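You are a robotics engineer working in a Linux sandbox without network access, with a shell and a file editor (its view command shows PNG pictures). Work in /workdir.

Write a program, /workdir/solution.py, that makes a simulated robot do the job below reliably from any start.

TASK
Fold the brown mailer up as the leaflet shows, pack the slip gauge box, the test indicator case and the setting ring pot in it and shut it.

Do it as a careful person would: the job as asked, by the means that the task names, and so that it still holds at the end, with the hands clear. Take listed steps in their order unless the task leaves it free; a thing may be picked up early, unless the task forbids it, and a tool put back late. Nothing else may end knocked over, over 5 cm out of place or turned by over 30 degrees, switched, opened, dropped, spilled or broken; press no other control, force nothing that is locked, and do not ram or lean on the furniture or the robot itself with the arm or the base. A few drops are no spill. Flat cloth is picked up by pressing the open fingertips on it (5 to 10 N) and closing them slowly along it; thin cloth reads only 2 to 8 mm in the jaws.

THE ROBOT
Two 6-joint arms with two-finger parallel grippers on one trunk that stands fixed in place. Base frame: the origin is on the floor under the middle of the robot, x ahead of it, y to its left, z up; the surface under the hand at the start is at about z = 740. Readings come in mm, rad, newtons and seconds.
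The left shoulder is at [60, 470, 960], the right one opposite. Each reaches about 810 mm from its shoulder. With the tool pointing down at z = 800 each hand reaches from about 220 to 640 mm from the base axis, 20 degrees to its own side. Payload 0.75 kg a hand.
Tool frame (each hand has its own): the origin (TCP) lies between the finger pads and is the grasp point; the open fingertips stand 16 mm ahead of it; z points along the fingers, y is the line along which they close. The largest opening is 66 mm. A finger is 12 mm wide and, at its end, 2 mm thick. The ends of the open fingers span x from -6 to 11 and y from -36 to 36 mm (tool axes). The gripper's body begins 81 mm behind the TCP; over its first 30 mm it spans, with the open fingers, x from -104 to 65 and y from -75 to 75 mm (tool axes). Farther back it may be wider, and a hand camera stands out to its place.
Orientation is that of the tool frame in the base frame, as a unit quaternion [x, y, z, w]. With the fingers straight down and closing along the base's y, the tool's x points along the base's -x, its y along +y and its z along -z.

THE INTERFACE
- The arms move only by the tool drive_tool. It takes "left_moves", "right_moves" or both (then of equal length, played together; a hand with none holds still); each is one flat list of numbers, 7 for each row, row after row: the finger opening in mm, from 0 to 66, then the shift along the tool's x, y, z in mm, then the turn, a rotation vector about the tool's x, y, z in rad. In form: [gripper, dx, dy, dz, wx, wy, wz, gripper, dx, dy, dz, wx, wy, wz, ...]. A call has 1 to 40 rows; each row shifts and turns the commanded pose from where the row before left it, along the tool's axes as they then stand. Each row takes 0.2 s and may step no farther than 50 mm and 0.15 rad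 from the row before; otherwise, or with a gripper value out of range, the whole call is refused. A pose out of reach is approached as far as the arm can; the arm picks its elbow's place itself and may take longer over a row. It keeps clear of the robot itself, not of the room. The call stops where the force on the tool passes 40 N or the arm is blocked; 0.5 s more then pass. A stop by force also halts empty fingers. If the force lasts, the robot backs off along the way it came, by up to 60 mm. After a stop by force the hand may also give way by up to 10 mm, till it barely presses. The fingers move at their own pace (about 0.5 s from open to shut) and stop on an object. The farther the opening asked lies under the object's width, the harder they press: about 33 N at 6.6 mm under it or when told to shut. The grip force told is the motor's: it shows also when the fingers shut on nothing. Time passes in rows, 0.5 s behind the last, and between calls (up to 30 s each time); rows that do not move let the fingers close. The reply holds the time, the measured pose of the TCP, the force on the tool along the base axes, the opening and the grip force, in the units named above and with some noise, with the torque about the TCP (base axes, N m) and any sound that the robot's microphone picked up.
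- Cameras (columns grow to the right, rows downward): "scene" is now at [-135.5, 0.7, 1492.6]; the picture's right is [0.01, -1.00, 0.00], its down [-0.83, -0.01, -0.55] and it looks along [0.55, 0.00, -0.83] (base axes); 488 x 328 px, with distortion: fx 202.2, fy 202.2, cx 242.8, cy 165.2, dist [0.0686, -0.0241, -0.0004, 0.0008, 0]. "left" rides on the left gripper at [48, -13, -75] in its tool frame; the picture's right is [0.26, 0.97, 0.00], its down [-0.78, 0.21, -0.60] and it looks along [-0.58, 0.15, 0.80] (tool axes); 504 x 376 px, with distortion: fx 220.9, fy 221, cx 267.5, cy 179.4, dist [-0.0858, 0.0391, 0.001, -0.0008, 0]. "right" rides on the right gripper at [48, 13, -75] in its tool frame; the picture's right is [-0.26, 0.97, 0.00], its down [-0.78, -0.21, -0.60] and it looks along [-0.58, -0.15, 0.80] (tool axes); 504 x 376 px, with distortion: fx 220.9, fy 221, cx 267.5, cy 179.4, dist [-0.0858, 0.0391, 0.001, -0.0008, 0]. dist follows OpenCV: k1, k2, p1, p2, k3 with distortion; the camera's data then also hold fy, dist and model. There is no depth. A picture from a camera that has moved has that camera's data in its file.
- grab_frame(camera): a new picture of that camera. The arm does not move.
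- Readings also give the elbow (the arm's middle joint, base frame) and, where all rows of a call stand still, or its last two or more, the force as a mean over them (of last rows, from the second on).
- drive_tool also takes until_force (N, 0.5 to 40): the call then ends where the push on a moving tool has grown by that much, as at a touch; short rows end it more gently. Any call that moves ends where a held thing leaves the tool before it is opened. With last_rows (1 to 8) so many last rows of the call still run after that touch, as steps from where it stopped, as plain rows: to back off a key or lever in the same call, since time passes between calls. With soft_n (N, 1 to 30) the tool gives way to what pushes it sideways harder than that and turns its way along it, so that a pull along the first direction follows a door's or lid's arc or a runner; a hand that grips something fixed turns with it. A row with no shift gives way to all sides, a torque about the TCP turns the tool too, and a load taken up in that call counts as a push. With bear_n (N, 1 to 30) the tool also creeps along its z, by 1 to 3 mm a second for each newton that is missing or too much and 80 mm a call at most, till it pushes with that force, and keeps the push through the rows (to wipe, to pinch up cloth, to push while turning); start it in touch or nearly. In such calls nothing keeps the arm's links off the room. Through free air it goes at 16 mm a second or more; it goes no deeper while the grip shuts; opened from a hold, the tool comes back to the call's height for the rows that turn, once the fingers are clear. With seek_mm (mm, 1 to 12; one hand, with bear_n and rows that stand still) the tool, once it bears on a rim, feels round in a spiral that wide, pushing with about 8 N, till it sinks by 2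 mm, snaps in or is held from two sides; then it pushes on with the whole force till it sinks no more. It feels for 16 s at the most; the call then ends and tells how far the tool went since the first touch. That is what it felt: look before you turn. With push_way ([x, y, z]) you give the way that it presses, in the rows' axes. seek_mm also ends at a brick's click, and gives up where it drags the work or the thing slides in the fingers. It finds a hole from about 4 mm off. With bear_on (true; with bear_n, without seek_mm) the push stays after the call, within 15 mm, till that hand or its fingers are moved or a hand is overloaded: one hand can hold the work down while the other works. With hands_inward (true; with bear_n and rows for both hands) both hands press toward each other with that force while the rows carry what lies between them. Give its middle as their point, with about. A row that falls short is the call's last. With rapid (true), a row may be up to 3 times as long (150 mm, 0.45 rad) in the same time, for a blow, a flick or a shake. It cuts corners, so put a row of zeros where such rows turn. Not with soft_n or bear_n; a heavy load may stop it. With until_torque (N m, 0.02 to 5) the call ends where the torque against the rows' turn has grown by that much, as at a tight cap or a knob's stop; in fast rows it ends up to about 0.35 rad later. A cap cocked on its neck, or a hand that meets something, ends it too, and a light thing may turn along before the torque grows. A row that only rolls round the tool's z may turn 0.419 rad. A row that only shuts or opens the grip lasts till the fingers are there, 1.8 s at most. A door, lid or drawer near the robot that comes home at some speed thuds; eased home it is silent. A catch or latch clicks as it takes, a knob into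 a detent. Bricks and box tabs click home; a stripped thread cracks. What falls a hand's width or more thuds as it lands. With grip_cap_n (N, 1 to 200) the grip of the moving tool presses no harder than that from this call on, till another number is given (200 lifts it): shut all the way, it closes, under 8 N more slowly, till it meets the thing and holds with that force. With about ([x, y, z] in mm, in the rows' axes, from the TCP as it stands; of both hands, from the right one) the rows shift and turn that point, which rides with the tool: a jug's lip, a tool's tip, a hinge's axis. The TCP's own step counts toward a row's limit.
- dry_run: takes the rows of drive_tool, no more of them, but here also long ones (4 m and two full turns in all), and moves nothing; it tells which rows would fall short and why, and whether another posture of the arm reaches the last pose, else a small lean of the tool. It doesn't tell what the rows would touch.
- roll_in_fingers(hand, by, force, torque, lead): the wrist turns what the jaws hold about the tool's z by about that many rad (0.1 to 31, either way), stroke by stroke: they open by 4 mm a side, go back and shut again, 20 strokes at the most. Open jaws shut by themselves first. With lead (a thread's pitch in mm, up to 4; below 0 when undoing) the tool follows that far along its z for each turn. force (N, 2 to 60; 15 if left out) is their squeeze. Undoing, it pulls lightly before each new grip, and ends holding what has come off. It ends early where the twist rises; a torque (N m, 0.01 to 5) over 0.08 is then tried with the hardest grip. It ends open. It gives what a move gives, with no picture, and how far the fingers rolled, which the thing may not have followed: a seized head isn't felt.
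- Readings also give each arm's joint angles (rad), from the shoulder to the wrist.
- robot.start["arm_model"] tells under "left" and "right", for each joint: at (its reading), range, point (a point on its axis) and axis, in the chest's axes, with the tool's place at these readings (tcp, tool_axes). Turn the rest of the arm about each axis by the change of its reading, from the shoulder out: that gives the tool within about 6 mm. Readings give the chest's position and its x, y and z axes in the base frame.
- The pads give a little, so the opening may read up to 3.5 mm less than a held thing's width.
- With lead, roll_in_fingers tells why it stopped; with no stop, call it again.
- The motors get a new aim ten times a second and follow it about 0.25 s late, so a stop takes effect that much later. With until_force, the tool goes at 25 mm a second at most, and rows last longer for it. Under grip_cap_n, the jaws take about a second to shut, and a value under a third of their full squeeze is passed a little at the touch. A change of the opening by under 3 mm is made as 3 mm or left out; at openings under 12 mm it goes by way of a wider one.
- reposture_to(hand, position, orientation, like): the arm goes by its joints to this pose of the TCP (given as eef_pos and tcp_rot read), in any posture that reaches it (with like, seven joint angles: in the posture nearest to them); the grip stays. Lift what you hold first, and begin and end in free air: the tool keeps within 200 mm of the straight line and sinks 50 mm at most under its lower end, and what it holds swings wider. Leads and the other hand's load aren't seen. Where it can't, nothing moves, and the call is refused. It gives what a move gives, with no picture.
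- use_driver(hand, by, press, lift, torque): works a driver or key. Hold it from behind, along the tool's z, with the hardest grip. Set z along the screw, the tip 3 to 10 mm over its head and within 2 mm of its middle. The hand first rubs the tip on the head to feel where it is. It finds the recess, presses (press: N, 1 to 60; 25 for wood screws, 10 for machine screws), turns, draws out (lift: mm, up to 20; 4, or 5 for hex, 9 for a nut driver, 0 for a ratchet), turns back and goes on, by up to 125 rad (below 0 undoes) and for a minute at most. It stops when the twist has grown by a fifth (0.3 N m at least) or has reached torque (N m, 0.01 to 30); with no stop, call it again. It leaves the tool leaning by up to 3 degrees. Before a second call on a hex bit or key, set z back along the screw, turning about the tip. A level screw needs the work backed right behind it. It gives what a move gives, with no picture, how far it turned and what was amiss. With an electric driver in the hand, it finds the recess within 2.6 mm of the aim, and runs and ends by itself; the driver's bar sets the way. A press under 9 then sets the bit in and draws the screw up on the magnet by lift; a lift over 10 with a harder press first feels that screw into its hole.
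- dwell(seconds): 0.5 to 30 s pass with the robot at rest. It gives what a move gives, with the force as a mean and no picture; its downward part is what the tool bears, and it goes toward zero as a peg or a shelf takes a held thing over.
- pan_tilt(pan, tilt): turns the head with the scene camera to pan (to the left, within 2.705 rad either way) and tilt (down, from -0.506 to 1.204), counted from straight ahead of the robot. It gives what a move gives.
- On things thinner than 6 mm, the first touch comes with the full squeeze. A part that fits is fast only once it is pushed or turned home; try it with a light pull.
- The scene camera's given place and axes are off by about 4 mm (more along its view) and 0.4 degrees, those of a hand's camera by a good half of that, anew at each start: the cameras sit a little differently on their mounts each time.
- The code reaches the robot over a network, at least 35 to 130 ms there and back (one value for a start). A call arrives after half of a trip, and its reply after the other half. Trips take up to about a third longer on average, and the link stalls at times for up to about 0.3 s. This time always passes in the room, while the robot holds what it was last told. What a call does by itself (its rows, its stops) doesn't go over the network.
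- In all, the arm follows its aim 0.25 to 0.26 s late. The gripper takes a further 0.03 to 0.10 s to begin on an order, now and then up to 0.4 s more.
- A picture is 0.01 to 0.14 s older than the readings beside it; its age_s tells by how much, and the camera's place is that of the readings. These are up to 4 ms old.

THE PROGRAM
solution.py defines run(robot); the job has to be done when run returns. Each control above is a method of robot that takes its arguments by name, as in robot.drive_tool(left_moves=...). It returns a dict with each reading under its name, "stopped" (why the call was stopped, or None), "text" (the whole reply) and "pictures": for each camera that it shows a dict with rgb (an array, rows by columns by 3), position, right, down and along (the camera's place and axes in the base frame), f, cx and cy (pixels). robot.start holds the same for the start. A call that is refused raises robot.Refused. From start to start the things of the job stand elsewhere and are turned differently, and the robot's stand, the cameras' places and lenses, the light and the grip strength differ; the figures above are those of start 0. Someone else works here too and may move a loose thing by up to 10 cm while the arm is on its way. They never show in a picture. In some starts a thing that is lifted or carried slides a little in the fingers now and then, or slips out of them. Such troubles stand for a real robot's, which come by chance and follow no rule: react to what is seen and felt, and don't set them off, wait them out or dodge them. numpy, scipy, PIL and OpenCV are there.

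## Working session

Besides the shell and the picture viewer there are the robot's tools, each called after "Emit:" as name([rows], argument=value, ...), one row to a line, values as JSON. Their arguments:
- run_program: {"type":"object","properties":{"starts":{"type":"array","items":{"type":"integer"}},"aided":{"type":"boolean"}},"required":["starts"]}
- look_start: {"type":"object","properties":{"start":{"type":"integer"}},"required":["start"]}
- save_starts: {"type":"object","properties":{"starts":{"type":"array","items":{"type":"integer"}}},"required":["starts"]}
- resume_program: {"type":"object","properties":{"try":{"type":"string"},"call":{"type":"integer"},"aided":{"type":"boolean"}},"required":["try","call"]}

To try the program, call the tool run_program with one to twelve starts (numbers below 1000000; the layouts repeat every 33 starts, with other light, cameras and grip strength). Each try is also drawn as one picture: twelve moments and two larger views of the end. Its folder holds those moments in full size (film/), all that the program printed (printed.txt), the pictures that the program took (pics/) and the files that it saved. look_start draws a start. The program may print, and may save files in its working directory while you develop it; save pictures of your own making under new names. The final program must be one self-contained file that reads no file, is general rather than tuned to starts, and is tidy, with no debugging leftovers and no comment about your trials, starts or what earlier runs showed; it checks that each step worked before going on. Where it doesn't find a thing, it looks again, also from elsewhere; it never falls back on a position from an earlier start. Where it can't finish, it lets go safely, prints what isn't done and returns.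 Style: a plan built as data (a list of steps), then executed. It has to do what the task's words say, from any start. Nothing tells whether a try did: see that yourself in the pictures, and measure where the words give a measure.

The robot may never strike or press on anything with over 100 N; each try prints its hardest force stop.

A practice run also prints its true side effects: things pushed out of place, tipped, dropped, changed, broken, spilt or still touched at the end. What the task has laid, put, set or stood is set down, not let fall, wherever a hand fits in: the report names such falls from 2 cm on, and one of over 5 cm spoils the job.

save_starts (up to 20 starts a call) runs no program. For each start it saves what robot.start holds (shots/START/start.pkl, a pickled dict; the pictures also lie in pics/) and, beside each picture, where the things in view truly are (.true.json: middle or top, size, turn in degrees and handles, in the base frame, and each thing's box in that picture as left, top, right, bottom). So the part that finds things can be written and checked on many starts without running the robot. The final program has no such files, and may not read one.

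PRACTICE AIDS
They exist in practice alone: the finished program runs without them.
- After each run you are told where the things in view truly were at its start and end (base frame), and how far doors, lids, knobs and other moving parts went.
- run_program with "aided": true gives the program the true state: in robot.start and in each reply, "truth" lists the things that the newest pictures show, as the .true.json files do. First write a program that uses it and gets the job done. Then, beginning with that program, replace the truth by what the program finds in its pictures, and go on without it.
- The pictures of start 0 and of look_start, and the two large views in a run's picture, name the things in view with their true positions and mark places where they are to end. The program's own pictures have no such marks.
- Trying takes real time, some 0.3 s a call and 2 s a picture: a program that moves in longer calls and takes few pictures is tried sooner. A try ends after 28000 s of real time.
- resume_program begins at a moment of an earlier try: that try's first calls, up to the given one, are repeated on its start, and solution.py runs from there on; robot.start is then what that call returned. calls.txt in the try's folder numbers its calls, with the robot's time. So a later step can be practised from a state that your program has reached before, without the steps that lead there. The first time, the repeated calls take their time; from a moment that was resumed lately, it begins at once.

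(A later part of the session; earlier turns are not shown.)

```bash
    arm, holder = job.right, job.left
    start, top = job.angles['back'], 157
    hold = aim((-165, -15, CARD), 75, 45, -45)

    def push(angle, r=None, gap=0, moment=None):
        r = r or ramp(angle, (30, 80, 115, 135), (195, 100, 50, 45))
        moment = ramp(angle, (134, 142, 152, 160), (170, 400, 600, 620)) if moment is None else moment
        frame = folded({'back': angle})['back']
        return Way(aim(apply(frame, (-65, 56.5 + r, -gap)), 235, ramp(angle, (85, 150), (20, 60))),
                   frame[:3, 2] * moment / r * soft(angle, start, start + 40))
    holder.travel(shifted(hold, 47 * UP), 0)
    if start < 40:
        under = max(40, 182 * np.tan(np.radians(start)) - 22)
        arm.travel(aim((-40, 290, under), 235, 20), 0)
        approach = aim((-65, 238, under + 4), 235, 20)
    else:
        arm.travel(push(start, gap=40).pose, 0)
        approach = push(start, gap=10).pose
    job.glance(holder)
    press(holder, hold, 22)
    DEV.st('hold', holder)  #dev
    arm.move(approach)
    DEV.st('under', arm)  #dev
    arm.move(*(push(a) for a in range(30, 131, 10) if a > start))
    DEV.st('130', arm)  #dev
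    arm.move(*(push(a) for a in (137, 142, 147, 152, top)))
    DEV.st('top', arm)  #dev
    job.rig.wait(SETTING_TIME)
    DEV.st('held', arm)  #dev
    arm.move(*(push(a, 45, 0, 170 * (a - 90) / 60) for a in range(150, 89, -15)), push(78, 45, 15, 0),
             aim((10, 170, 90), 235, 35))
    lift_off(holder, 50)
    job.angles['back'] = 88


def front_grip(arm, angle, r, x=-52, lean=12):
    """The pose in which a hand pinches the front wall, on its own side."""
    s = arm.side
    point = vec(s * (x - (r - 12) * np.tan(np.radians(lean))), -56.5 - r, CARD / 2)
    return folded({'front': angle})['front'] @ tool(point, vec(s * sin(lean), cos(lean), 0), s * X)


def take_front(job, arm):
    """Pinches the front wall and stands it upright; gives the pose that holds it so."""
    angle = job.angles['front']
    steeper = float(np.clip(angle + 12, 48, max(angle, 89)))
    r = ramp(steeper, (48, 75), (22, 14))
    T = front_grip(arm, steeper, r)
    arm.travel(tool(apply(front_grip(arm, angle, 68), TIP), T[:3, 2], T[:3, 0]), 30)
    job.glance(arm)
    arm.move(T)
    pinch(arm, 'the front wall')
    arm.move(*(front_grip(arm, a, r) for a in np.linspace(steeper, 89, 4)[1:]))
    DEV.st('front', arm)  #dev
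    job.angles['front'] = 89
    return arm.goal


def leave_front(job, arm):
    """Lets the front wall spring back as far as it will, and draws the hand off."""
    arm.move(arm.goal)
    if not job.notes & {'left wall', 'right wall'}:
        arm.move(*(hinged(PANELS['front'].point, X, turn) @ arm.goal for turn in (10, 20)))
        job.angles['front'] = 58
    arm.set_grip(26)
    arm.move(shifted(arm.goal, -55 * arm.goal[:3, 2]))


def wall_site(job):
    return vec(ramp(job.depth(-300), (600, 640), (385, 405)), -85, -90)


def packing_site(job):
    return vec(390, -15, -90)


def carry(job, site):
    """Slides the box to a site by its front wall."""
    arm = job.left if apply(job.rig.frame, -56 * Y)[1] > -170 else job.right
    start, goal = job.rig.frame, on_bench(*site(job))
    hold = take_front(job, arm)
    arm.move(*(job.local(between(start, goal, share)) @ shifted(hold, UP) for share in np.linspace(0, 1, 10)))
    job.rig.frame = goal
    arm.move(hold)
    DEV.st('carried', arm)  #dev
    leave_front(job, arm)


def fold_ears(job, s):
    """Sweeps one side's ears far in, while the other hand holds the front wall upright."""
    arm = job.arms[s > 0]
    hold = take_front(job, arm.other)
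    arm.other.move(Way(hold, -12 * UP), step=6)
    for wall, end, azimuth in (('front', -1, 180), ('back', 1, 165)):
        if job.angles[f'{SIDES[s]} {wall} ear'] > 82:
            continue

        def at(x, y, z):
            return aim(vec(x, end * y, z), azimuth, 42, 90, side=s)

        def push(angle, moment, gap=0):
            frame = job.frames(**{f'right {wall} ear': angle})[f'right {wall} ear']
            T = aim(apply(frame, (138, end * 74.5, -2 - gap)), azimuth, 42, 90, side=s)
            return Way(T, vec(s, 1, 1) * frame[:3, 2] * moment / 43)
        arm.travel(at(150, 105, 45), 0)
        arm.move(at(128, 100, 19), at(128, 85, 19))
        arm.move(*(push(a, 70 * soft(a, 0, 15)) for a in (*range(0, 136, 15), 145)))
        DEV.st('ear', arm)  #dev
        job.rig.wait(SETTING_TIME)
        arm.move(*(push(a, a - 80) for a in (130, 110, 95, 80)), push(70, 0, 30))
        DEV.st('rest', arm)  #dev
        job.angles[f'{SIDES[s]} {wall} ear'] = 90
    leave_front(job, arm.other)


def roll_wall(job, s):
    """Rolls a side wall over the ears and squeezes it till its tabs click into the base."""
    arm, side = job.arms[s > 0], SIDES[s]

    def hand(x, z, lean, tilt, grip, force=(0, 0), outer=False):
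        T = twist(np.radians(lean * s) * Y) @ aim(ZERO, 90, 90 - tilt)
        return Way(with_finger(T, (s if outer else -s) * X, grip, vec(s * x, 0, z)),
                   vec(s * force[0], 0, force[1]), grip)

    def push(stand, roll, r, lean, tilt, grip, moments=(0, 0)):
        """The inner finger on the inner wall; the moments are about the foot and the top of the wall."""
        frames = folded({'right outer': stand, 'right top': roll / 2, 'right inner': roll / 2})
        x, _, z = apply(frames['right inner'], (158.2 + r, 0, 0))
        top = apply(frames['right top'], (154.7, 0, CARD / 2))
        if roll >= 60:
            force = np.linalg.solve([[-z, x - 98.3], [top[2] - z, x - top[0]]], moments)
        else:
            force = frames['right inner'][::2, 2] * moments[1] / (r + 4)
        return hand(x, z, lean, tilt, grip, force)

    def squeeze(lean, width, z=9):
        return hand(96.3 + 45 * np.tan(np.radians(max(0, -lean))), z, lean, 25, width, outer=True)
    arm.travel(push(14, 0, 90, 45, 0, 0).pose, 0)
    hold = take_front(job, arm.other)
    arm.other.move(hinged(-208 * s * X, -s * Y, 5) @ hold)
    DEV.st('tilt', arm.other)  #dev
    job.view(arm)  #dev
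    arm.move(push(4, 0, 65, 45, 0, 0), push(4, 0, 36, 45, 0, 0))
    arm.other.move(hold, Way(hold, -12 * UP), step=6)
    DEV.st('under', arm)  #dev
    arm.move(*(push(a, 30 * soft(a, 10, 40), 36, ramp(a, (10, 90), (45, 15)), 0, 40 * soft(a, 40, 90),
                    (100, 120 * soft(a, 10, 40))) for a in range(15, 86, 10)))
    DEV.st('stood', arm)  #dev
    arm.move(*(push(90, a, ramp(a, (90, 135), (36, 30)), ramp(a, (30, 135), (15, 0)), 25 * soft(a, 30, 85),
                    ramp(a, (30, 90), (40, 56)), (100, 90)) for a in (40, 50, 60, 75, 90, 105, 120, 135)), step=10)
    DEV.st('rolled', arm)  #dev
    job.view(arm.other)  #dev
    arm.move(squeeze(0, 44, 22), squeeze(0, 36, 12), squeeze(0, 32), settle=2)
    DEV.st('low', arm)  #dev
    clicks = job.rig.clicks
    arm.move(squeeze(0, 26).pose, grip=0, settle=5)
    for lean in (-6, 6, -6, 0):
        DEV.st('rock', arm)  #dev
        arm.move(squeeze(lean, arm.width).pose, settle=2)
    DEV.st('rock', arm)  #dev
    if job.rig.clicks > clicks and arm.width < 12:
        job.notes.add(f'{side} wall')
    job.angles.update({f'{side} {part}': 90 for part in ('outer', 'top', 'inner')})
    arm.move(hand(80, 16, 0, 25, 30), settle=3)
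    arm.move(shifted(arm.goal, vec(0, -25, 74)))
    leave_front(job, arm.other)
EOF
cat > src/p8_plan.py <<'EOF'


# ---------------------------------------------------------------------------------------- the plan

# What is done, how it is told that it is done, the creases that it may turn, the steps that must
# still hold when it is tried, and how often it may be tried.
Step = namedtuple('Step', 'title act done creases needs tries', defaults=((), (), 4))


def named(side, *parts):
    return [f'{SIDES[side]} {part}' for part in parts]


def placing(title, site):
    return Step(title, lambda job: carry(job, site), lambda job: near(job.place, site(job), 22, 8), ['front'])


FOR_WALLS = placing('turn the box to face the robot', wall_site)
FOR_PACKING = placing('bring the box to the middle', packing_site)
FLAT = Step('slide the blank between the hands', drag_blank,
            lambda job: near(job.place, flat_site(job), 18, 6), tries=6)


def ears(s):
    creases = named(s, 'front ear', 'back ear')
    return Step(f'fold the {SIDES[s]} ears in', lambda job: fold_ears(job, s),
                lambda job: min(job.angles[name] for name in creases) > 78, ['front', 'back', *creases], [FOR_WALLS])


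def wall(s):
    return Step(f'roll the {SIDES[s]} wall and lock it', lambda job: roll_wall(job, s),
                lambda job: f'{SIDES[s]} wall' in job.notes,
                ['front', 'back', *named(s, 'outer', 'top', 'inner')], [FOR_WALLS, ears(s)], 1)


PLAN = [
    Step('find the things', Job.survey, lambda job: job.tray is not None),
    Step('get to know the arms', Job.calibrate, lambda job: len(job.rounds) > 0),
    Step('slide the tray aside', park_tray,
         lambda job: job.tray_away is not None and near(job.tray, job.tray_away, 20, 20)),
    FLAT,
    Step('get to know the arms at the site', Job.calibrate, lambda job: len(job.rounds) > 1),
    Step('break the front and back creases', open_up,
         lambda job: job.angles['front'] > 28 and job.angles['back'] > 14, ['front', 'back', 'lid'], tries=3),
    Step('stand the back wall up', raise_back, lambda job: job.angles['back'] > 80, ['back', 'lid'], tries=2),
    FOR_WALLS,
    ears(-1),
    ears(1),
    wall(1),
    wall(-1),
    FOR_PACKING,
]


class Unfinished(Exception):
    """A step has failed as often as it may."""


def back_off(job):
    """Takes the load off both hands, opens them a little and draws them back."""
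    for arm in job.arms:
        try:
            arm.rest()
            arm.move(arm.goal, grip=min(66, arm.width + 14 * (arm.width > 0.7)), settle=3)
            way = unit(np.maximum(-arm.goal[:3, 2], (-1, -1, 0.3)))
            if apply(arm.goal, TIP)[2] < 170:
                arm.move(shifted(arm.goal, 60 * way), step=15)
        except Setback as setback:
            print(f'backing off: {setback}')


def carry_out(job, step):
    for attempt in range(step.tries):
        if step.done(job):
            return
        for needed in step.needs:
            carry_out(job, needed)
        DEV.begin(job, step, attempt)  #dev
        job.attempt = attempt
        try:
            step.act(job)
        except Setback as setback:
            print(f'{step.title}: {setback}')
            DEV.trouble(job)  #dev
            back_off(job)
        if job.rounds:
            job.look(step.creases)
    if not step.done(job):
        raise Unfinished(step.title)


def run(robot):
    job = Job(robot)
    for index, step in enumerate(PLAN):
        if DEV.skip(job, index): continue  #dev
        try:
            carry_out(job, step)
        except (Setback, Unfinished) as trouble:
            back_off(job)
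            print(f'Stopped ({trouble}). Not done: ' + '; '.join(step.title for step in PLAN[index:]))
            return
    print('The mailer is folded, packed and shut.')
EOF
python3 - <<'EOF'
s=open('/workdir/src/d_dev.py').read()
a=s.index("class Dev")
s=s[:a]+'''class Dev:
    def __init__(s):
        s.n = 0; s.log = []; s.pics = []; s.truth = {}; s.fresh = []; s.t0 = time.time(); s.snaps = []; s.stamp = {}; s.lines = []; s.looks = []; s.bias = np.zeros(3); s.index = 0

    def note(s, r):
        if r.get('truth'):
            s.fresh = [t['name'].replace('brown mailer ', '') for t in r['truth']]
            for n, t in zip(s.fresh, r['truth']): s.truth[n] = t; s.stamp[n] = s.n

    def say(s, *a, loud=False):
        s.lines.append((loud, f'{s.n} ' + ' '.join(map(str, a))))

    def called(s, rig, name, k, r):
        s.n += 1; s.note(r); s.rig = rig
        s.log.append((s.n, name, k, {a: b for a, b in r.items() if a != 'pictures'}, time.time() - s.t0, time.process_time()))
        if name == 'grab_frame' and 'pictures' in r:
            s.pics.append(dict(r['pictures'][k['camera']], cam=k['camera'], n=s.n, tag=s.tag, truth=dict(s.truth), fresh=list(s.fresh), stamp=dict(s.stamp)))
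    tag = ''

    def place(s):
        t = s.truth.get('brown mailer'); return on_bench(*t['centre'][:2], t['yaw']) if t else s.rig.frame

    def angles(s, fresh=False):
        return {k: s.truth[n]['now'] for k, n in TRUE.items() if n in s.truth and (not fresh or n in s.fresh)}

    def st(s, tag, arm, tip=TIP):
        B = arm.rig.frame; P = inverse(B) @ on_bench(*place_of(s.place()) + s.bias); snd = [l for l in arm.rig.reply['text'].split('\\n') if 'heard' in l]
        F = B[:3, :3].T @ vec(*arm.rig.reply[arm.name + '_wrist_force']); f = lambda v: ','.join('%.0f' % x for x in v)
        s.say(f" {tag} {arm.name[0]} {f(apply(arm.at, tip))} e{f(apply(arm.at, tip) - apply(arm.goal, tip))} F{f(F)} g{arm.width} box{f(place_of(P))} t{s.truth.get('brown mailer', {}).get('tilt')}", s.brief(s.angles(True)), *snd)

    def brief(s, A): return ' '.join(f'{SHORT[k]}={v:.0f}' for k, v in A.items() if abs(v) > 1.5)

    def state(s, job):
        d = {k: v for k, v in vars(job).items() if k not in ('rig', 'left', 'right', 'arms', 'sightings', 'clutter', 'support')}
        return pickle.dumps(dict(job=d, frame=job.rig.frame, bias=s.bias, index=s.index, n=s.n, truth=s.truth,
            maps=[None if m is None else zlib.compress(np.packbits(m <= 0).tobytes()) for m in (job.clutter, job.support)],
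            arms=[{k: v for k, v in vars(a).items() if k != 'rig'} for a in job.arms]))

    def restore(s, job, blob):
        d = pickle.loads(blob); vars(job).update(d['job']); job.rig.frame = d['frame']; s.bias = d['bias']; s.index = d['index']; s.n = d['n']; s.truth = dict(d['truth'], **s.truth)
        for a, v in zip(job.arms, d['arms']): vars(a).update(v)
        job.clutter, job.support = (distance_map(np.unpackbits(np.frombuffer(zlib.decompress(m), np.uint8))[:MAP.shape[0] * MAP.shape[1]].reshape(MAP.shape[:2]) > 0) for m in d['maps'])
        job.rig.obstacles = [job.mailer_distance, job.leaflet_distance]

    def begin(s, job, step, attempt):
        s.tag = step.title[:22]; s.say('==', step.title, attempt or '', 't=%.0f' % job.rig.reply['time_s'], loud=True); s.snaps.append((s.n, step.title, s.state(job)))

    def skip(s, job, index):
        if index == 0:
            s.note(job.rig.robot.start); s.rig = job.rig
            if RESUME: s.restore(job, zlib.decompress(base64.b64decode(RESUME)))
        if index < s.index or index >= STOP: return True
        s.index = index

    def trouble(s, job):
        for a in job.arms: s.st('trouble', a)
        job.view(); job.view(job.left); job.view(job.right)

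    def record(s, job, views, creases, kind):
        s.looks.append(dict(kind=kind, n=s.n, tag=s.tag, pics=list(range(len(s.pics) - len(views), len(s.pics))), cameras=[v.camera for v in views], slack=[v.slack for v in views],
            known=[zlib.compress(np.packbits(v.known > 0).tobytes()) for v in views], place=job.place, angles=dict(job.angles), creases=list(creases), creased=set(job.creased), notes=set(job.notes),
            true=(place_of(s.place()) + s.bias, s.angles()), truth=dict(s.truth), stamp=dict(s.stamp)))

    def before(s, job, views, creases, kind):
        if not job.creased and len(s.looks) == 0 and not RESUME: s.bias = job.place - place_of(s.place())
        s.record(job, views, creases, kind)
        if kind == 'look' and CHEAT: job.place = place_of(s.place()) + s.bias; job.angles.update(s.angles())

    def after(s, job, fit):
        T = s.angles(); e = job.place - place_of(s.place()) - s.bias; e[2] = wrap(e[2])
        s.say('look', job.place, 'err', e, np.round(fit.shares, 2) * 100, s.brief(T), '| err', ' '.join(f'{SHORT[k]}={fit.angles[k] - v:.0f}' for k, v in T.items() if abs(fit.angles[k] - v) > 3), loud=True)

    def glance(s, job, view, angles):
        s.record(job, [view], [], 'glance')

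    def save(s):
        pickle.dump(dict(log=s.log, pics=s.pics, snaps=s.snaps, lines=s.lines, looks=s.looks), open('log.pkl', 'wb'))


DEV = Dev(); RESUME = None; STOP = 99; CHEAT = True
_print = print


def print(*a):
    DEV.say('!!', *a, loud=True)


_run = run


def run(robot):
    try: _run(robot)
    except Exception: DEV.say(traceback.format_exc(), loud=True)
    finally:
        DEV.say('real %.0f s, cpu %.0f s, pics %d' % (time.time() - DEV.t0, time.process_time(), len(DEV.pics)), loud=True); DEV.save()
'''
open('/workdir/src/d_dev.py','w').write(s)
s=open('/workdir/dev/env.py').read()
s=s.replace("exec(compile(_src,'/tmp/_all.py','exec'))","exec(compile(_src,'/tmp/_all.py','exec')); print=_print")
open('/workdir/dev/env.py','w').write(s)
EOF
cat > dev/fk.py <<'EOF'
"""offline dry run of solution.py from saved starts: fk.py START... ; vision is faked after the survey"""
import sys,pickle,json,glob,numpy as np,os
ns={}; exec(compile(open('/workdir/solution.py').read(),'/workdir/solution.py','exec'),ns); globals().update({k:v for k,v in ns.items() if k[0]!='_' and k!='print'})
class Fake:
    class Refused(Exception): pass
    def __init__(s,n):
        s.start=pickle.load(open(f'/workdir/shots/{n}/start.pkl','rb')); s.true={t['name']:t for c in ('left','right','scene') for t in json.load(open(f'/workdir/shots/{n}/pics/000_{c}.true.json'))['things']}
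        s.pic=s.start['pictures']['scene']
        for f in glob.glob(f'/workdir/runs/*_start{n}/log.pkl')[::-1]:
            if f.split('/')[-2]>='069':
                L=pickle.load(open(f,'rb'))
                if L['pics'] and L['pics'][0]['cam']=='scene' and L['pics'][0]['n']<8: s.pic=L['pics'][0]; break
        s.rig=Rig(s); s.q={a.name:a.reading() for a in s.rig.arms}; s.T={a.name:a.forward(a.reading()) for a in s.rig.arms}; s.g={'left':66,'right':66}; s.t=0; s.worst={}; s.job=None
    def rep(s):
        r=dict(s.start,stopped=None,text='heard: click',time_s=round(s.t,1))
        for a in s.rig.arms:
            h=a.name; q=a.solve(s.T[h],s.q[h])
            if q is None: raise RuntimeError('cmd unreachable')
            if np.abs(q-s.q[h]).max()>.5: DEV.say('JUMP',h,q,s.q[h],loud=True)
            s.q[h]=q; r[h+'_joint angles']=np.insert(q,2,0); r[h+'_eef_pos']=s.T[h][:3,3]; r[h+'_grip_width']=max(s.g[h],s.held)
        return r
    held=2.5
    def check(s):
        B=[a.balls(s.q[a.name],s.g[a.name]) for a in s.rig.arms]; A=np.vstack(B); c=A[:,:3]
        d=dict(stand=(np.hypot(np.maximum(c[:,0]-165,0),np.maximum(c[:,2]-850,0))-A[:,3]).min(),arms=(norm(B[0][:,None,:3]-B[1][:,:3])-B[0][:,None,3]-B[1][:,3]).min(),
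               bench=min((b[8:,2]-b[8:,3]).min() for b in B)-BENCH,lim=100*min(a.margin(s.q[a.name]) for a in s.rig.arms))
        if s.job.leaflet is not None: d['leaf']=(s.job.leaflet_distance(c)-A[:,3]).min()
        for k,v in d.items():
            if v<min(s.worst.get((DEV.tag,k),99),4): s.worst[DEV.tag,k]=v
    def drive_tool(s,**k):
        R={h:np.reshape(k.get(h+'_moves',[]),(-1,7)) for h in ('left','right')}
        for i in range(max(map(len,R.values()))):
            for h in R:
                if len(R[h]):
                    row=R[h][i]; assert np.linalg.norm(row[1:4])<=50 and np.linalg.norm(row[4:])<=0.15,(h,row)
                    s.T[h]=s.T[h]@twist(row[4:],row[1:4]); s.g[h]=row[0]
            s.rep(); s.check()
        s.t+=.5+max(len(v) for a,v in k.items() if 'moves' in a)/35
        return s.rep()
    def reposture_to(s,hand,position,orientation,like):
        s.T[hand]=pose(Rotation.from_quat(orientation).as_matrix(),position); s.q[hand]=np.delete(np.array(like),2); s.t+=3; return s.rep()
    def grab_frame(s,camera): s.t+=.3; return dict(text='',pictures={camera:s.pic if camera=='scene' else s.start['pictures'][camera]})
    def dwell(s,seconds): s.t+=seconds; return s.rep()
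    def __getattr__(s,n): return lambda **k: s.rep()
def look(job,creases=()):
    for a in job.arms: job.withdraw(a)
    return [None]*3
def cal(job): job.rounds.append(job.place)
Job.look=look; Job.glance=lambda *a,**k:None; ns['find_tray']=lambda *a:None; ns['cover']=lambda *a:0
ns['PLAN'][:]=[p._replace(act=cal) if p.act==Job.calibrate else p for p in PLAN]
DEV.angles=lambda f=0:dict(back=24); DEV.before=lambda *a:None; DEV.save=lambda:None; DEV.trouble=lambda j:None
_i=Job.__init__
def init(j,r): _i(j,r); r.job=j
Job.__init__=init
if os.path.exists('/workdir/dev/fk_extra.py'): exec(open('/workdir/dev/fk_extra.py').read())
v='-v' in sys.argv
for n in [int(a) for a in sys.argv[1:] if a!='-v'] or range(33):
    DEV.__init__(); F=Fake(n); run(F); j=F.job
    print(n,'t %.0f'%F.t,'leaf',j.leaflet,'tray',j.tray_home,j.tray_away,'drags',sum('== slide the blank' in l for _,l in DEV.lines),{k[0][-12:]+':'+k[1]:round(x) for k,x in F.worst.items()})
    for loud,l in DEV.lines:
        if v and loud or '!!' in l and 'is folded' not in l or 'JUMP' in l or 'Trace' in l: print('    ',l)
EOF
dev/b.sh; time python3 dev/fk.py 14 26 28 9 3 31
```

```text
14 t 399 leaf [940. -45. -10.] tray [502.7 208.3 169.5] [435. 240. 180.] drags 1 {'back wall up:bench': -3, 'left ears in:lim': 3, 'ight wall an:arms': 2, 'eft wall and:arms': 1}
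     91 !! fold the left ears in: the right hand cannot follow its path
26 t 412 leaf [825. -65.   6.] tray [502.7 227.  176. ] [330. 360. 180.] drags 2 {'back wall up:bench': -3, 'left ears in:lim': 3, 'ight wall an:arms': 2, 'eft wall and:arms': 1}
     99 !! fold the left ears in: the right hand cannot follow its path
28 t 401 leaf [1020.  -20.   -8.] tray [432.7 255.   73.5] [390. 360.  90.] drags 1 {'back wall up:bench': -3, 'left ears in:lim': 3, 'ight wall an:arms': 2, 'eft wall and:arms': 1}
     91 !! fold the left ears in: the right hand cannot follow its path
9 t 400 leaf [ 985. -125.  -10.] tray [474.7 222.3 176. ] [380. 365. 180.] drags 1 {'back wall up:bench': -3, 'left ears in:lim': 3, 'ight wall an:arms': 2, 'eft wall and:arms': 1}
     91 !! fold the left ears in: the right hand cannot follow its path
3 t 414 leaf [ 950. -285.  -22.] tray [449.   12.3 176. ] [435. 240. 180.] drags 2 {'back wall up:bench': -3, 'left ears in:lim': 3, 'ight wall an:arms': 2, 'eft wall and:arms': 1}
     98 !! fold the left ears in: the right hand cannot follow its path
31 t 417 leaf [ 905. -260.   24.] tray [528.3  59.    5. ] [390. 270.   0.] drags 2 {'blank betwee:stand': -4, 'back wall up:bench': -3, 'left ears in:lim': 3, 'ight wall an:arms': 2, 'eft wall and:arms': 1}
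     99 !! fold the left ears in: the right hand cannot follow its path
real	0m18.408s
user	0m18.327s
sys	0m0.265s
```

```bash
cd /workdir; ls; wc -l src/*; cat dev/b.sh; cat src/p1*.py src/p2*.py
```

```text
__pycache__
dev
pics
runs
shots
solution.py
src
start0
  105 src/d_dev.py
  130 src/p1_geometry.py
  307 src/p2_arms.py
  110 src/p3_mailer.py
  225 src/p4_vision.py
  222 src/p5_job.py
  400 src/p6_fold.py
  102 src/p8_plan.py
   29 src/x1.py
 1630 total
#!/bin/bash
# b.sh extra-files... : dev build
cd /workdir/src; cat p1_*.py p2_*.py p3_*.py $(ls p4_*.py p5_*.py p6_*.py p7_*.py p8_*.py 2>/dev/null) d_dev.py "$@" > ../solution.py; python3 -m py_compile ../solution.py
"""Folds the brown mailer, packs the three gauges in it and shuts it.

Lengths are in mm, forces in N, moments in N mm, hinge and aiming angles in degrees and joint angles
in rad. The mailer's frame has its origin on the bench under the middle of the base, x to the right,
y toward the lid and z up. The job itself is the list PLAN at the end of the file.
"""
import itertools
from collections import namedtuple

import cv2
import numpy as np
from scipy import ndimage, optimize
from scipy.spatial.transform import Rotation


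# ---------------------------------------------------------------------------------------- geometry

X, Y, UP = np.eye(3)
ZERO = np.zeros(3)
BENCH = 740.0
ramp = np.interp


class Setback(Exception):
    """Something did not go as it should; the step is looked at again and repeated."""


def vec(*values):
    return np.array(values, float)


def sin(degrees):
    return np.sin(np.radians(degrees))


def cos(degrees):
    return np.cos(np.radians(degrees))


def norm(v):
    return np.linalg.norm(v, axis=-1)


def unit(v):
    return np.asarray(v, float) / norm(v)[..., None]


def wrap(degrees, period=360):
    return (degrees + period / 2) % period - period / 2


def pose(rotation=None, position=ZERO):
    T = np.eye(4)
    if rotation is not None:
        T[:3, :3] = rotation
    T[:3, 3] = position
    return T


def twist(turn, position=ZERO):
    """The pose given by a rotation vector in rad and a shift."""
    return pose(cv2.Rodrigues(np.array(turn, float))[0], position)


def turn_of(T):
    return Rotation.from_matrix(T[:3, :3]).as_rotvec()


def inverse(T):
    return pose(T[:3, :3].T, -T[:3, :3].T @ T[:3, 3])


def apply(T, points):
    return np.asarray(points, float) @ T[:3, :3].T + T[:3, 3]


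def shifted(T, shift):
    return pose(T[:3, :3], T[:3, 3] + shift)


def hinged(point, axis, degrees):
    """The turn about a line."""
    T = twist(unit(axis) * np.radians(degrees))
    return shifted(T, point - apply(T, point))


def between(T0, T1, share):
    return shifted(T0 @ twist(share * turn_of(inverse(T0) @ T1)), share * (T1 - T0)[:3, 3])


def on_bench(x, y, yaw):
    return twist(np.radians(yaw) * UP, (x, y, BENCH))


def place_of(T):
    """x, y and yaw of a pose on the bench."""
    return vec(T[0, 3], T[1, 3], np.degrees(np.arctan2(T[1, 0], T[0, 0])))


def heading(azimuth, dip):
    return vec(cos(azimuth) * cos(dip), sin(azimuth) * cos(dip), -sin(dip))


TIP = vec(3, 0, 16)


def tool(point, along, camera_side, tip=TIP):
    """The tool pose that points one way, has its camera on a given side and its tip at a point."""
    z = unit(along)
    y = unit(np.cross(z, camera_side))
    R = np.column_stack([np.cross(y, z), y, z])
    return pose(R, point - R @ tip)


def aim(point, azimuth, dip, roll=0, tip=TIP, side=1):
    """The tool pose by its angles; roll 0 has the camera underneath, side -1 mirrors in x."""
    azimuth = azimuth if side > 0 else 180 - azimuth
    along = heading(azimuth, dip)
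    camera_side = apply(hinged(ZERO, along, roll * side), heading(azimuth, dip + 90))
    return tool(vec(side, 1, 1) * point, along, camera_side, tip)


def finger(T, toward, grip):
    """In tool axes, the tip of the finger that lies toward a direction."""
    return TIP + Y * grip / 2 * np.sign(T[:3, 1] @ toward)


def with_finger(T, toward, grip, point):
    """The tool turned as T with the tip of the finger that lies toward a direction at a point."""
    return shifted(T, point - apply(T, finger(T, toward, grip)))


# ---------------------------------------------------------------------------------------- the arms

LOW = vec(-3.05, -1.815, 0.035, -3.05, -1.83, -3.05)
HIGH = vec(3.05, 1.22, 3.106, 3.05, 2.199, 3.05)
ELBOW = vec(59.55, 0, 300)
FOREARM, HAND = 300.0, 199.7
MASSES = vec(0, 0.79, 0.32, 0.41, 0.11, 0.85)
MASS_CENTRES = vec((0, 0, 0), (20, 0, 200), (0, 0, 105), (0, 0, 50), (0, 0, 45), (-15, 0, -100))
COMPLIANCE = vec(15, 3.3, 3.8, 10, 7, 40) / 1000
FINGER_BALLS = ((3, 2, 10, 6), (0, 6, -6, 11), (-2, 11, -28, 18), (-5, 15, -58, 25))
HAND_BALLS = [(-5, y, -97, 34) for y in (-50, -17, 17, 50)] + [
    (-72, 0, -130, 42), (42, 0, -91, 33), (0, 0, -135, 46), (0, 0, -190, 46)]

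# A point of a path: the tool's pose, the force that it is to exert there, and the finger opening.
Way = namedtuple('Way', 'pose force grip', defaults=(ZERO, None))


class Arm:
    """One arm: its kinematics, its calibration and where it has been sent."""

    def __init__(self, rig, name, side):
        self.rig, self.name, self.side = rig, name, side
        self.shoulder = vec(60, 470 * side, 960)
        self.lens_mount = tool(vec(47.7, -12.7 * side, -75), vec(-0.5764, 0.153 * side, 0.8027),
                               vec(0.2566 * side, 0.9665, 0), ZERO) @ twist(-0.0015 * X)
        self.offsets = np.zeros(6)      # the true joint angles less their readings
        self.mount_error = np.eye(4)
        self.grip = 66.0
        self.rest()

    def links(self, q):
        s = self.side
        joints = ((-s * UP, self.shoulder), (Y, ZERO), (Y, ELBOW), (-s * UP, 200 * UP),
                  (Y, (FOREARM - 200) * UP), (-s * UP, HAND * UP))
        frames = [twist(axis * angle, at) for (axis, at), angle in zip(joints, q)]
        return list(itertools.accumulate(frames, np.matmul))

    def forward(self, q):
        return self.links(q)[-1]

    def solve(self, T, near=None, wrist=1):
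        """The joint angles for a pose: those nearest to given ones, or with the wrist bent one way."""
        w = T[:3, 3] - HAND * T[:3, 2] - self.shoulder
        upper = norm(ELBOW)
        c = (w @ w - upper ** 2 - FOREARM ** 2) / (2 * upper * FOREARM)
        if abs(c) > 1:
            return None
        yaw, bend, lead = np.arctan2(w[1], w[0]), np.arccos(c), np.arctan2(ELBOW[0], ELBOW[2])
        lift = (np.arctan2(norm(w[:2]), w[2]) - lead
                - np.arctan2(FOREARM * np.sin(bend), upper + FOREARM * c))
        M = (twist(yaw * UP) @ twist((lift + bend + lead) * Y)).T @ T
        s = self.side
        both = [vec(-s * yaw, lift, bend + lead, -s * np.arctan2(k * M[1, 2], k * M[0, 2]),
                    k * np.arccos(np.clip(M[2, 2], -1, 1)), -s * np.arctan2(k * M[2, 1], -k * M[2, 0]))
                for k in (wrist, -wrist)]
        return both[0] if near is None else min(both, key=lambda q: np.abs(q - near).sum())

    def margin(self, q):
        """How far true joint angles are from their limits and from the stretched arm."""
        if q is None:
            return -1.0
        q = q - self.offsets
        return min((q - LOW).min(), (HIGH - q).min(), q[2] - 0.4)

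    def aim_for(self, q, force):
        """The joint command under which the soft joints rest at q while the tip exerts a force."""
        links = self.links(q)
        s = self.side
        axes = vec(*(T[:3, 1] if i in (1, 2, 4) else -s * T[:3, 2] for i, T in enumerate(links)))
        origins = vec(*(T[:3, 3] for T in links))
        moments = vec(*(m * apply(T, c) for m, T, c in zip(MASSES, links, MASS_CENTRES)))
        levers = np.cumsum(moments[::-1], 0)[::-1] - np.cumsum(MASSES[::-1])[::-1, None] * origins
        weight = (np.cross(levers / 1000, -9.81 * UP) * axes).sum(1)
        strained = q + COMPLIANCE * (np.cross(axes, apply(links[-1], TIP) - origins) @ force) / 1000
        self.drag = np.clip(self.drag + (strained - self.strained) / 0.002, -1, 1)
        self.strained = strained
        sag = vec(1, 0, 8, 0, 0, 1) + vec(0, 2.3, 0, 10, 8, 40) * weight
        friction = vec(1.7, 5 + 1.1 * abs(weight[1]), 6.4, 3.8, 4, 2.2)
        self.q, self.force = q, force
        self.command = self.forward(strained + (self.drag * friction - sag) / 1000 + self.trim)
        return self.command

    def reading(self):
        """The joint readings, refined by the reading of the tool's position."""
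        reply = self.rig.reply
        q = np.delete(vec(*reply[self.name + '_joint angles']), 2)
        finer = self.solve(pose(self.forward(q)[:3, :3], reply[self.name + '_eef_pos']), q)
        return q if finer is None or np.abs(finer - q).max() > 0.006 else finer

    def rest(self):
        """Takes the measured pose for the commanded one, as the robot does after a stop."""
        self.q = self.strained = self.reading()
        self.drag, self.trim, self.force = np.zeros(6), np.zeros(6), ZERO
        self.command = self.forward(self.q)

    def learn(self, share=1.0):
        """Corrects the coming commands by how far the arm now rests from where it was sent."""
        self.trim = self.trim + share * (self.q - self.reading())

    @property
    def goal(self):
        return inverse(self.rig.frame) @ self.forward(self.q + self.offsets)

    @property
    def at(self):
        return inverse(self.rig.frame) @ self.forward(self.reading() + self.offsets)

    @property
    def width(self):
        return self.rig.reply[self.name + '_grip_width']

    @property
    def other(self):
        return self.rig.right if self.side > 0 else self.rig.left

    def balls(self, q, grip):
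        """Balls (x, y, z, radius) that cover the hand and the forearm."""
        links = self.links(q)
        fingers = [(x, k * (grip / 2 + y), z, r) for k in (-1, 1) for x, y, z, r in FINGER_BALLS]
        hand, forearm = vec(*fingers, *HAND_BALLS), vec(*((0, 0, z, 42) for z in range(0, 241, 60)))
        hand[:, :3], forearm[:, :3] = apply(links[5], hand[:, :3]), apply(links[2], forearm[:, :3])
        return np.vstack([hand, forearm])

    def move(self, *ways, grip=None, **options):
        if grip is not None:
            self.grip = grip
        self.rig.move({self: ways}, **options)

    def set_grip(self, grip):
        """Opens or shuts the fingers where the hand stands and gives the opening that they reach."""
        self.move(Way(self.goal, self.rig.frame[:3, :3].T @ self.force), grip=grip, settle=3)
        return self.width

    def jump(self, q):
        """Goes by the joints to true joint angles; this also sets the command absolutely."""
        self.trim = np.zeros(6)
        T = self.aim_for(q - self.offsets, ZERO)
        self.rig.call('reposture_to', hand=self.name, position=T[:3, 3].tolist(),
                      orientation=Rotation.from_matrix(T[:3, :3]).as_quat().tolist(),
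                      like=np.insert(self.q, 2, 0).tolist())

    def raised(self, q, height):
        """Joint angles on the way straight up from q, drawn in where the arm would be too short."""
        T, path = self.forward(q), [q]
        inward = unit((self.shoulder - T[:3, 3]) * (1, 1, 0))
        for z in np.arange(30, height + 1, 30):
            options = (self.solve(shifted(T, z * UP + d * inward), path[-1]) for d in (0, z / 2))
            step = next((o for o in options if self.margin(o) > 0 and abs(o - path[-1]).max() < 0.5
                         and o[4] * np.sign(q[4]) > min(0.15, abs(q[4]))), None)
            if step is None:
                return None
            path.append(step)
        return path

    def route(self, goal, grip):
        """A way to true joint angles that keeps clear: up, across by the joints, and down."""
        start = self.q + self.offsets
        other = self.other.balls(self.other.q + self.other.offsets, self.other.grip)
        ups = {h: self.raised(start, h) for h in (0, 60, 120, 210)}
        downs = {h: self.raised(goal, h) for h in (0, 60, 120, 210)}
        aside = self.solve(aim((300, 330 * self.side, 1060), -25 * self.side, 70))
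        best, best_room = None, -8
        for up, down, detour in sorted(itertools.product(ups, downs, (0, 400)), key=sum):
            if ups[up] is None or downs[down] is None:
                continue
            across = [ups[up][-1], *([aside] if detour else []), downs[down][-1]]
            steps = (np.linspace(a, b, 14)[1:] for a, b in zip(across, across[1:]))
            path = np.vstack([ups[up], *steps, downs[down][::-1]])
            balls = vec(*(self.balls(q, grip) for q in path))
            room = self.rig.room(balls, other)
            gone = np.r_[0, np.cumsum(norm(np.diff(balls[..., :3], axis=0)).mean(1))]
            wanted = np.minimum(20, np.minimum(room[0] + gone / 6, room[-1] + (gone[-1] - gone) / 6) - 3)
            if (room - wanted).min() > best_room:
                best, best_room = (ups[up], across, downs[down][::-1]), (room - wanted).min()
            if best_room >= 0:
                break
        if best is None:
            raise Setback(f'the {self.name} hand has no clear way')
        return best

    def travel(self, T, grip=None, wrist=1):
        """Goes through free air to a pose."""
        goal = self.solve(self.rig.frame @ T, wrist=wrist)
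        if self.margin(goal) < 0:
            raise Setback(f'the {self.name} hand cannot reach')
        grip = self.grip if grip is None else grip
        up, across, down = self.route(goal, max(grip, self.grip, self.width))
        self.trim = np.zeros(6)
        pending = up[1:]
        for a, b in zip(across, across[1:]):
            if a[4] * b[4] > 0 and min(abs(a[4]), abs(b[4])) > 0.25:
                A, B = self.forward(a), self.forward(b)
                rows = max(norm(turn_of(inverse(A) @ B)) / 0.2, norm((A - B)[:3, 3]) / 60,
                           np.abs(a - b).max() / 0.22)
                pending += list(np.linspace(a, b, int(rows) + 2)[1:])
            else:
                self.follow(pending, grip)
                self.jump(b)
                pending = []
        self.follow(pending + down[1:], grip)

    def follow(self, path, grip):
        if path or grip != self.grip:
            poses = [inverse(self.rig.frame) @ self.forward(q) for q in path]
            self.move(*poses or [self.goal], grip=grip, step=42, turn=0.13)


class Rig:
    """Both arms. Paths are given in the frame self.frame."""

    def __init__(self, robot):
        self.robot, self.reply = robot, robot.start
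        self.frame = np.eye(4)
        self.obstacles = []     # functions that give the distance of points from a thing
        self.clicks = 0
        self.left, self.right = Arm(self, 'left', 1), Arm(self, 'right', -1)
        self.arms = (self.left, self.right)

    def call(self, name, **arguments):
        try:
            reply = getattr(self.robot, name)(**arguments)
        except self.robot.Refused as refusal:
            for arm in self.arms:
                arm.rest()
            raise Setback(f'refused: {refusal}')
        DEV.called(self, name, arguments, reply)  #dev
        if 'left_eef_pos' in reply:
            self.reply = reply
        self.clicks += sum(line.count('click') for line in reply['text'].splitlines() if 'heard' in line)
        return reply

    def wait(self, seconds):
        self.call('dwell', seconds=seconds)

    def room(self, balls, other):
        """For each set of balls, its least distance from the bench, the stand and everything else."""
        centres = balls[..., :3]
        stand = np.hypot(np.maximum(centres[..., 0] - 165, 0), np.maximum(centres[..., 2] - 850, 0))
        distances = [centres[..., 2] - BENCH - 15, stand,
                     (norm(centres[..., None, :] - other[:, :3]) - other[:, 3]).min(-1)]
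        distances += [distance(centres) for distance in self.obstacles]
        return (np.min(distances, 0) - balls[..., 3]).min(-1)

    def commands(self, paths, step, turn):
        """For each row, each arm's opening and commanded pose; the arms keep in time."""
        rows = []
        for i in range(max(map(len, paths.values()))):
            legs, count = {}, 1
            for arm, ways in paths.items():
                way = ways[min(i, len(ways) - 1)]
                way = way if isinstance(way, Way) else Way(way)
                a = Way(arm.forward(arm.q + arm.offsets), arm.force, arm.grip)
                b = Way(self.frame @ way.pose, self.frame[:3, :3] @ way.force,
                        arm.grip if way.grip is None else way.grip)
                legs[arm] = a, b
                count = max(count, norm((a.pose - b.pose)[:3, 3]) / step, norm(a.force - b.force) / 4,
                            norm(turn_of(inverse(a.pose) @ b.pose)) / turn)
            done = 0
            while done < 1 - 1e-9:
                for part in (1, 2, 4, 8, 16):
                    share = min(1, done + 1 / np.ceil(count - 1e-6) / part)
                    joints = {arm: arm.solve(between(a.pose, b.pose, share), arm.q)
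                              for arm, (a, b) in legs.items()}
                    for arm, q in joints.items():
                        if arm.margin(q) < 0:
                            raise Setback(f'the {arm.name} hand cannot follow its path')
                    if all(abs(q - arm.offsets - arm.q).max() < 0.25 for arm, q in joints.items()):
                        break
                done = share
                for arm, (a, b) in legs.items():
                    arm.grip = a.grip + (b.grip - a.grip) * share
                    arm.aim_for(joints[arm] - arm.offsets, a.force + (b.force - a.force) * share)
                rows.append({arm: (arm.grip, arm.command) for arm in self.arms})
        return rows

    def move(self, paths, step=34.0, turn=0.11, settle=0, carrying=False):
        """Moves one or both arms along lists of poses or Ways."""
        before = {arm: dict(vars(arm)) for arm in self.arms}
        try:
            rows = self.commands(paths, step, turn)
        except Setback:
            for arm in self.arms:
                vars(arm).update(before[arm])
            raise
        rows += rows[-1:] * settle
        told, moving = {arm: before[arm]['command'] for arm in self.arms}, list(paths)
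        while rows:
            moves = {}
            for arm in moving:
                moves[arm.name + '_moves'] = numbers = []
                for row in rows[:40]:
                    grip, command = row[arm]
                    change, told[arm] = inverse(told[arm]) @ command, command
                    numbers += map(float, (np.clip(grip, 0, 66), *change[:3, 3], *turn_of(change)))
            reply = self.call('drive_tool', **moves)
            stopped = reply['stopped'] or ''
            if 'left the tool' in stopped and not carrying:
                rows = rows[int(stopped.split('row ')[1].split()[0].strip(':')) - 1:]
                told, moving = {arm: arm.forward(arm.reading()) for arm in self.arms}, self.arms
            elif stopped or 'out of reach' in reply['text']:
                for arm in self.arms:
                    arm.rest()
                raise Setback(stopped.split(';')[0] or 'a pose was out of reach')
            else:
                rows = rows[40:]
```

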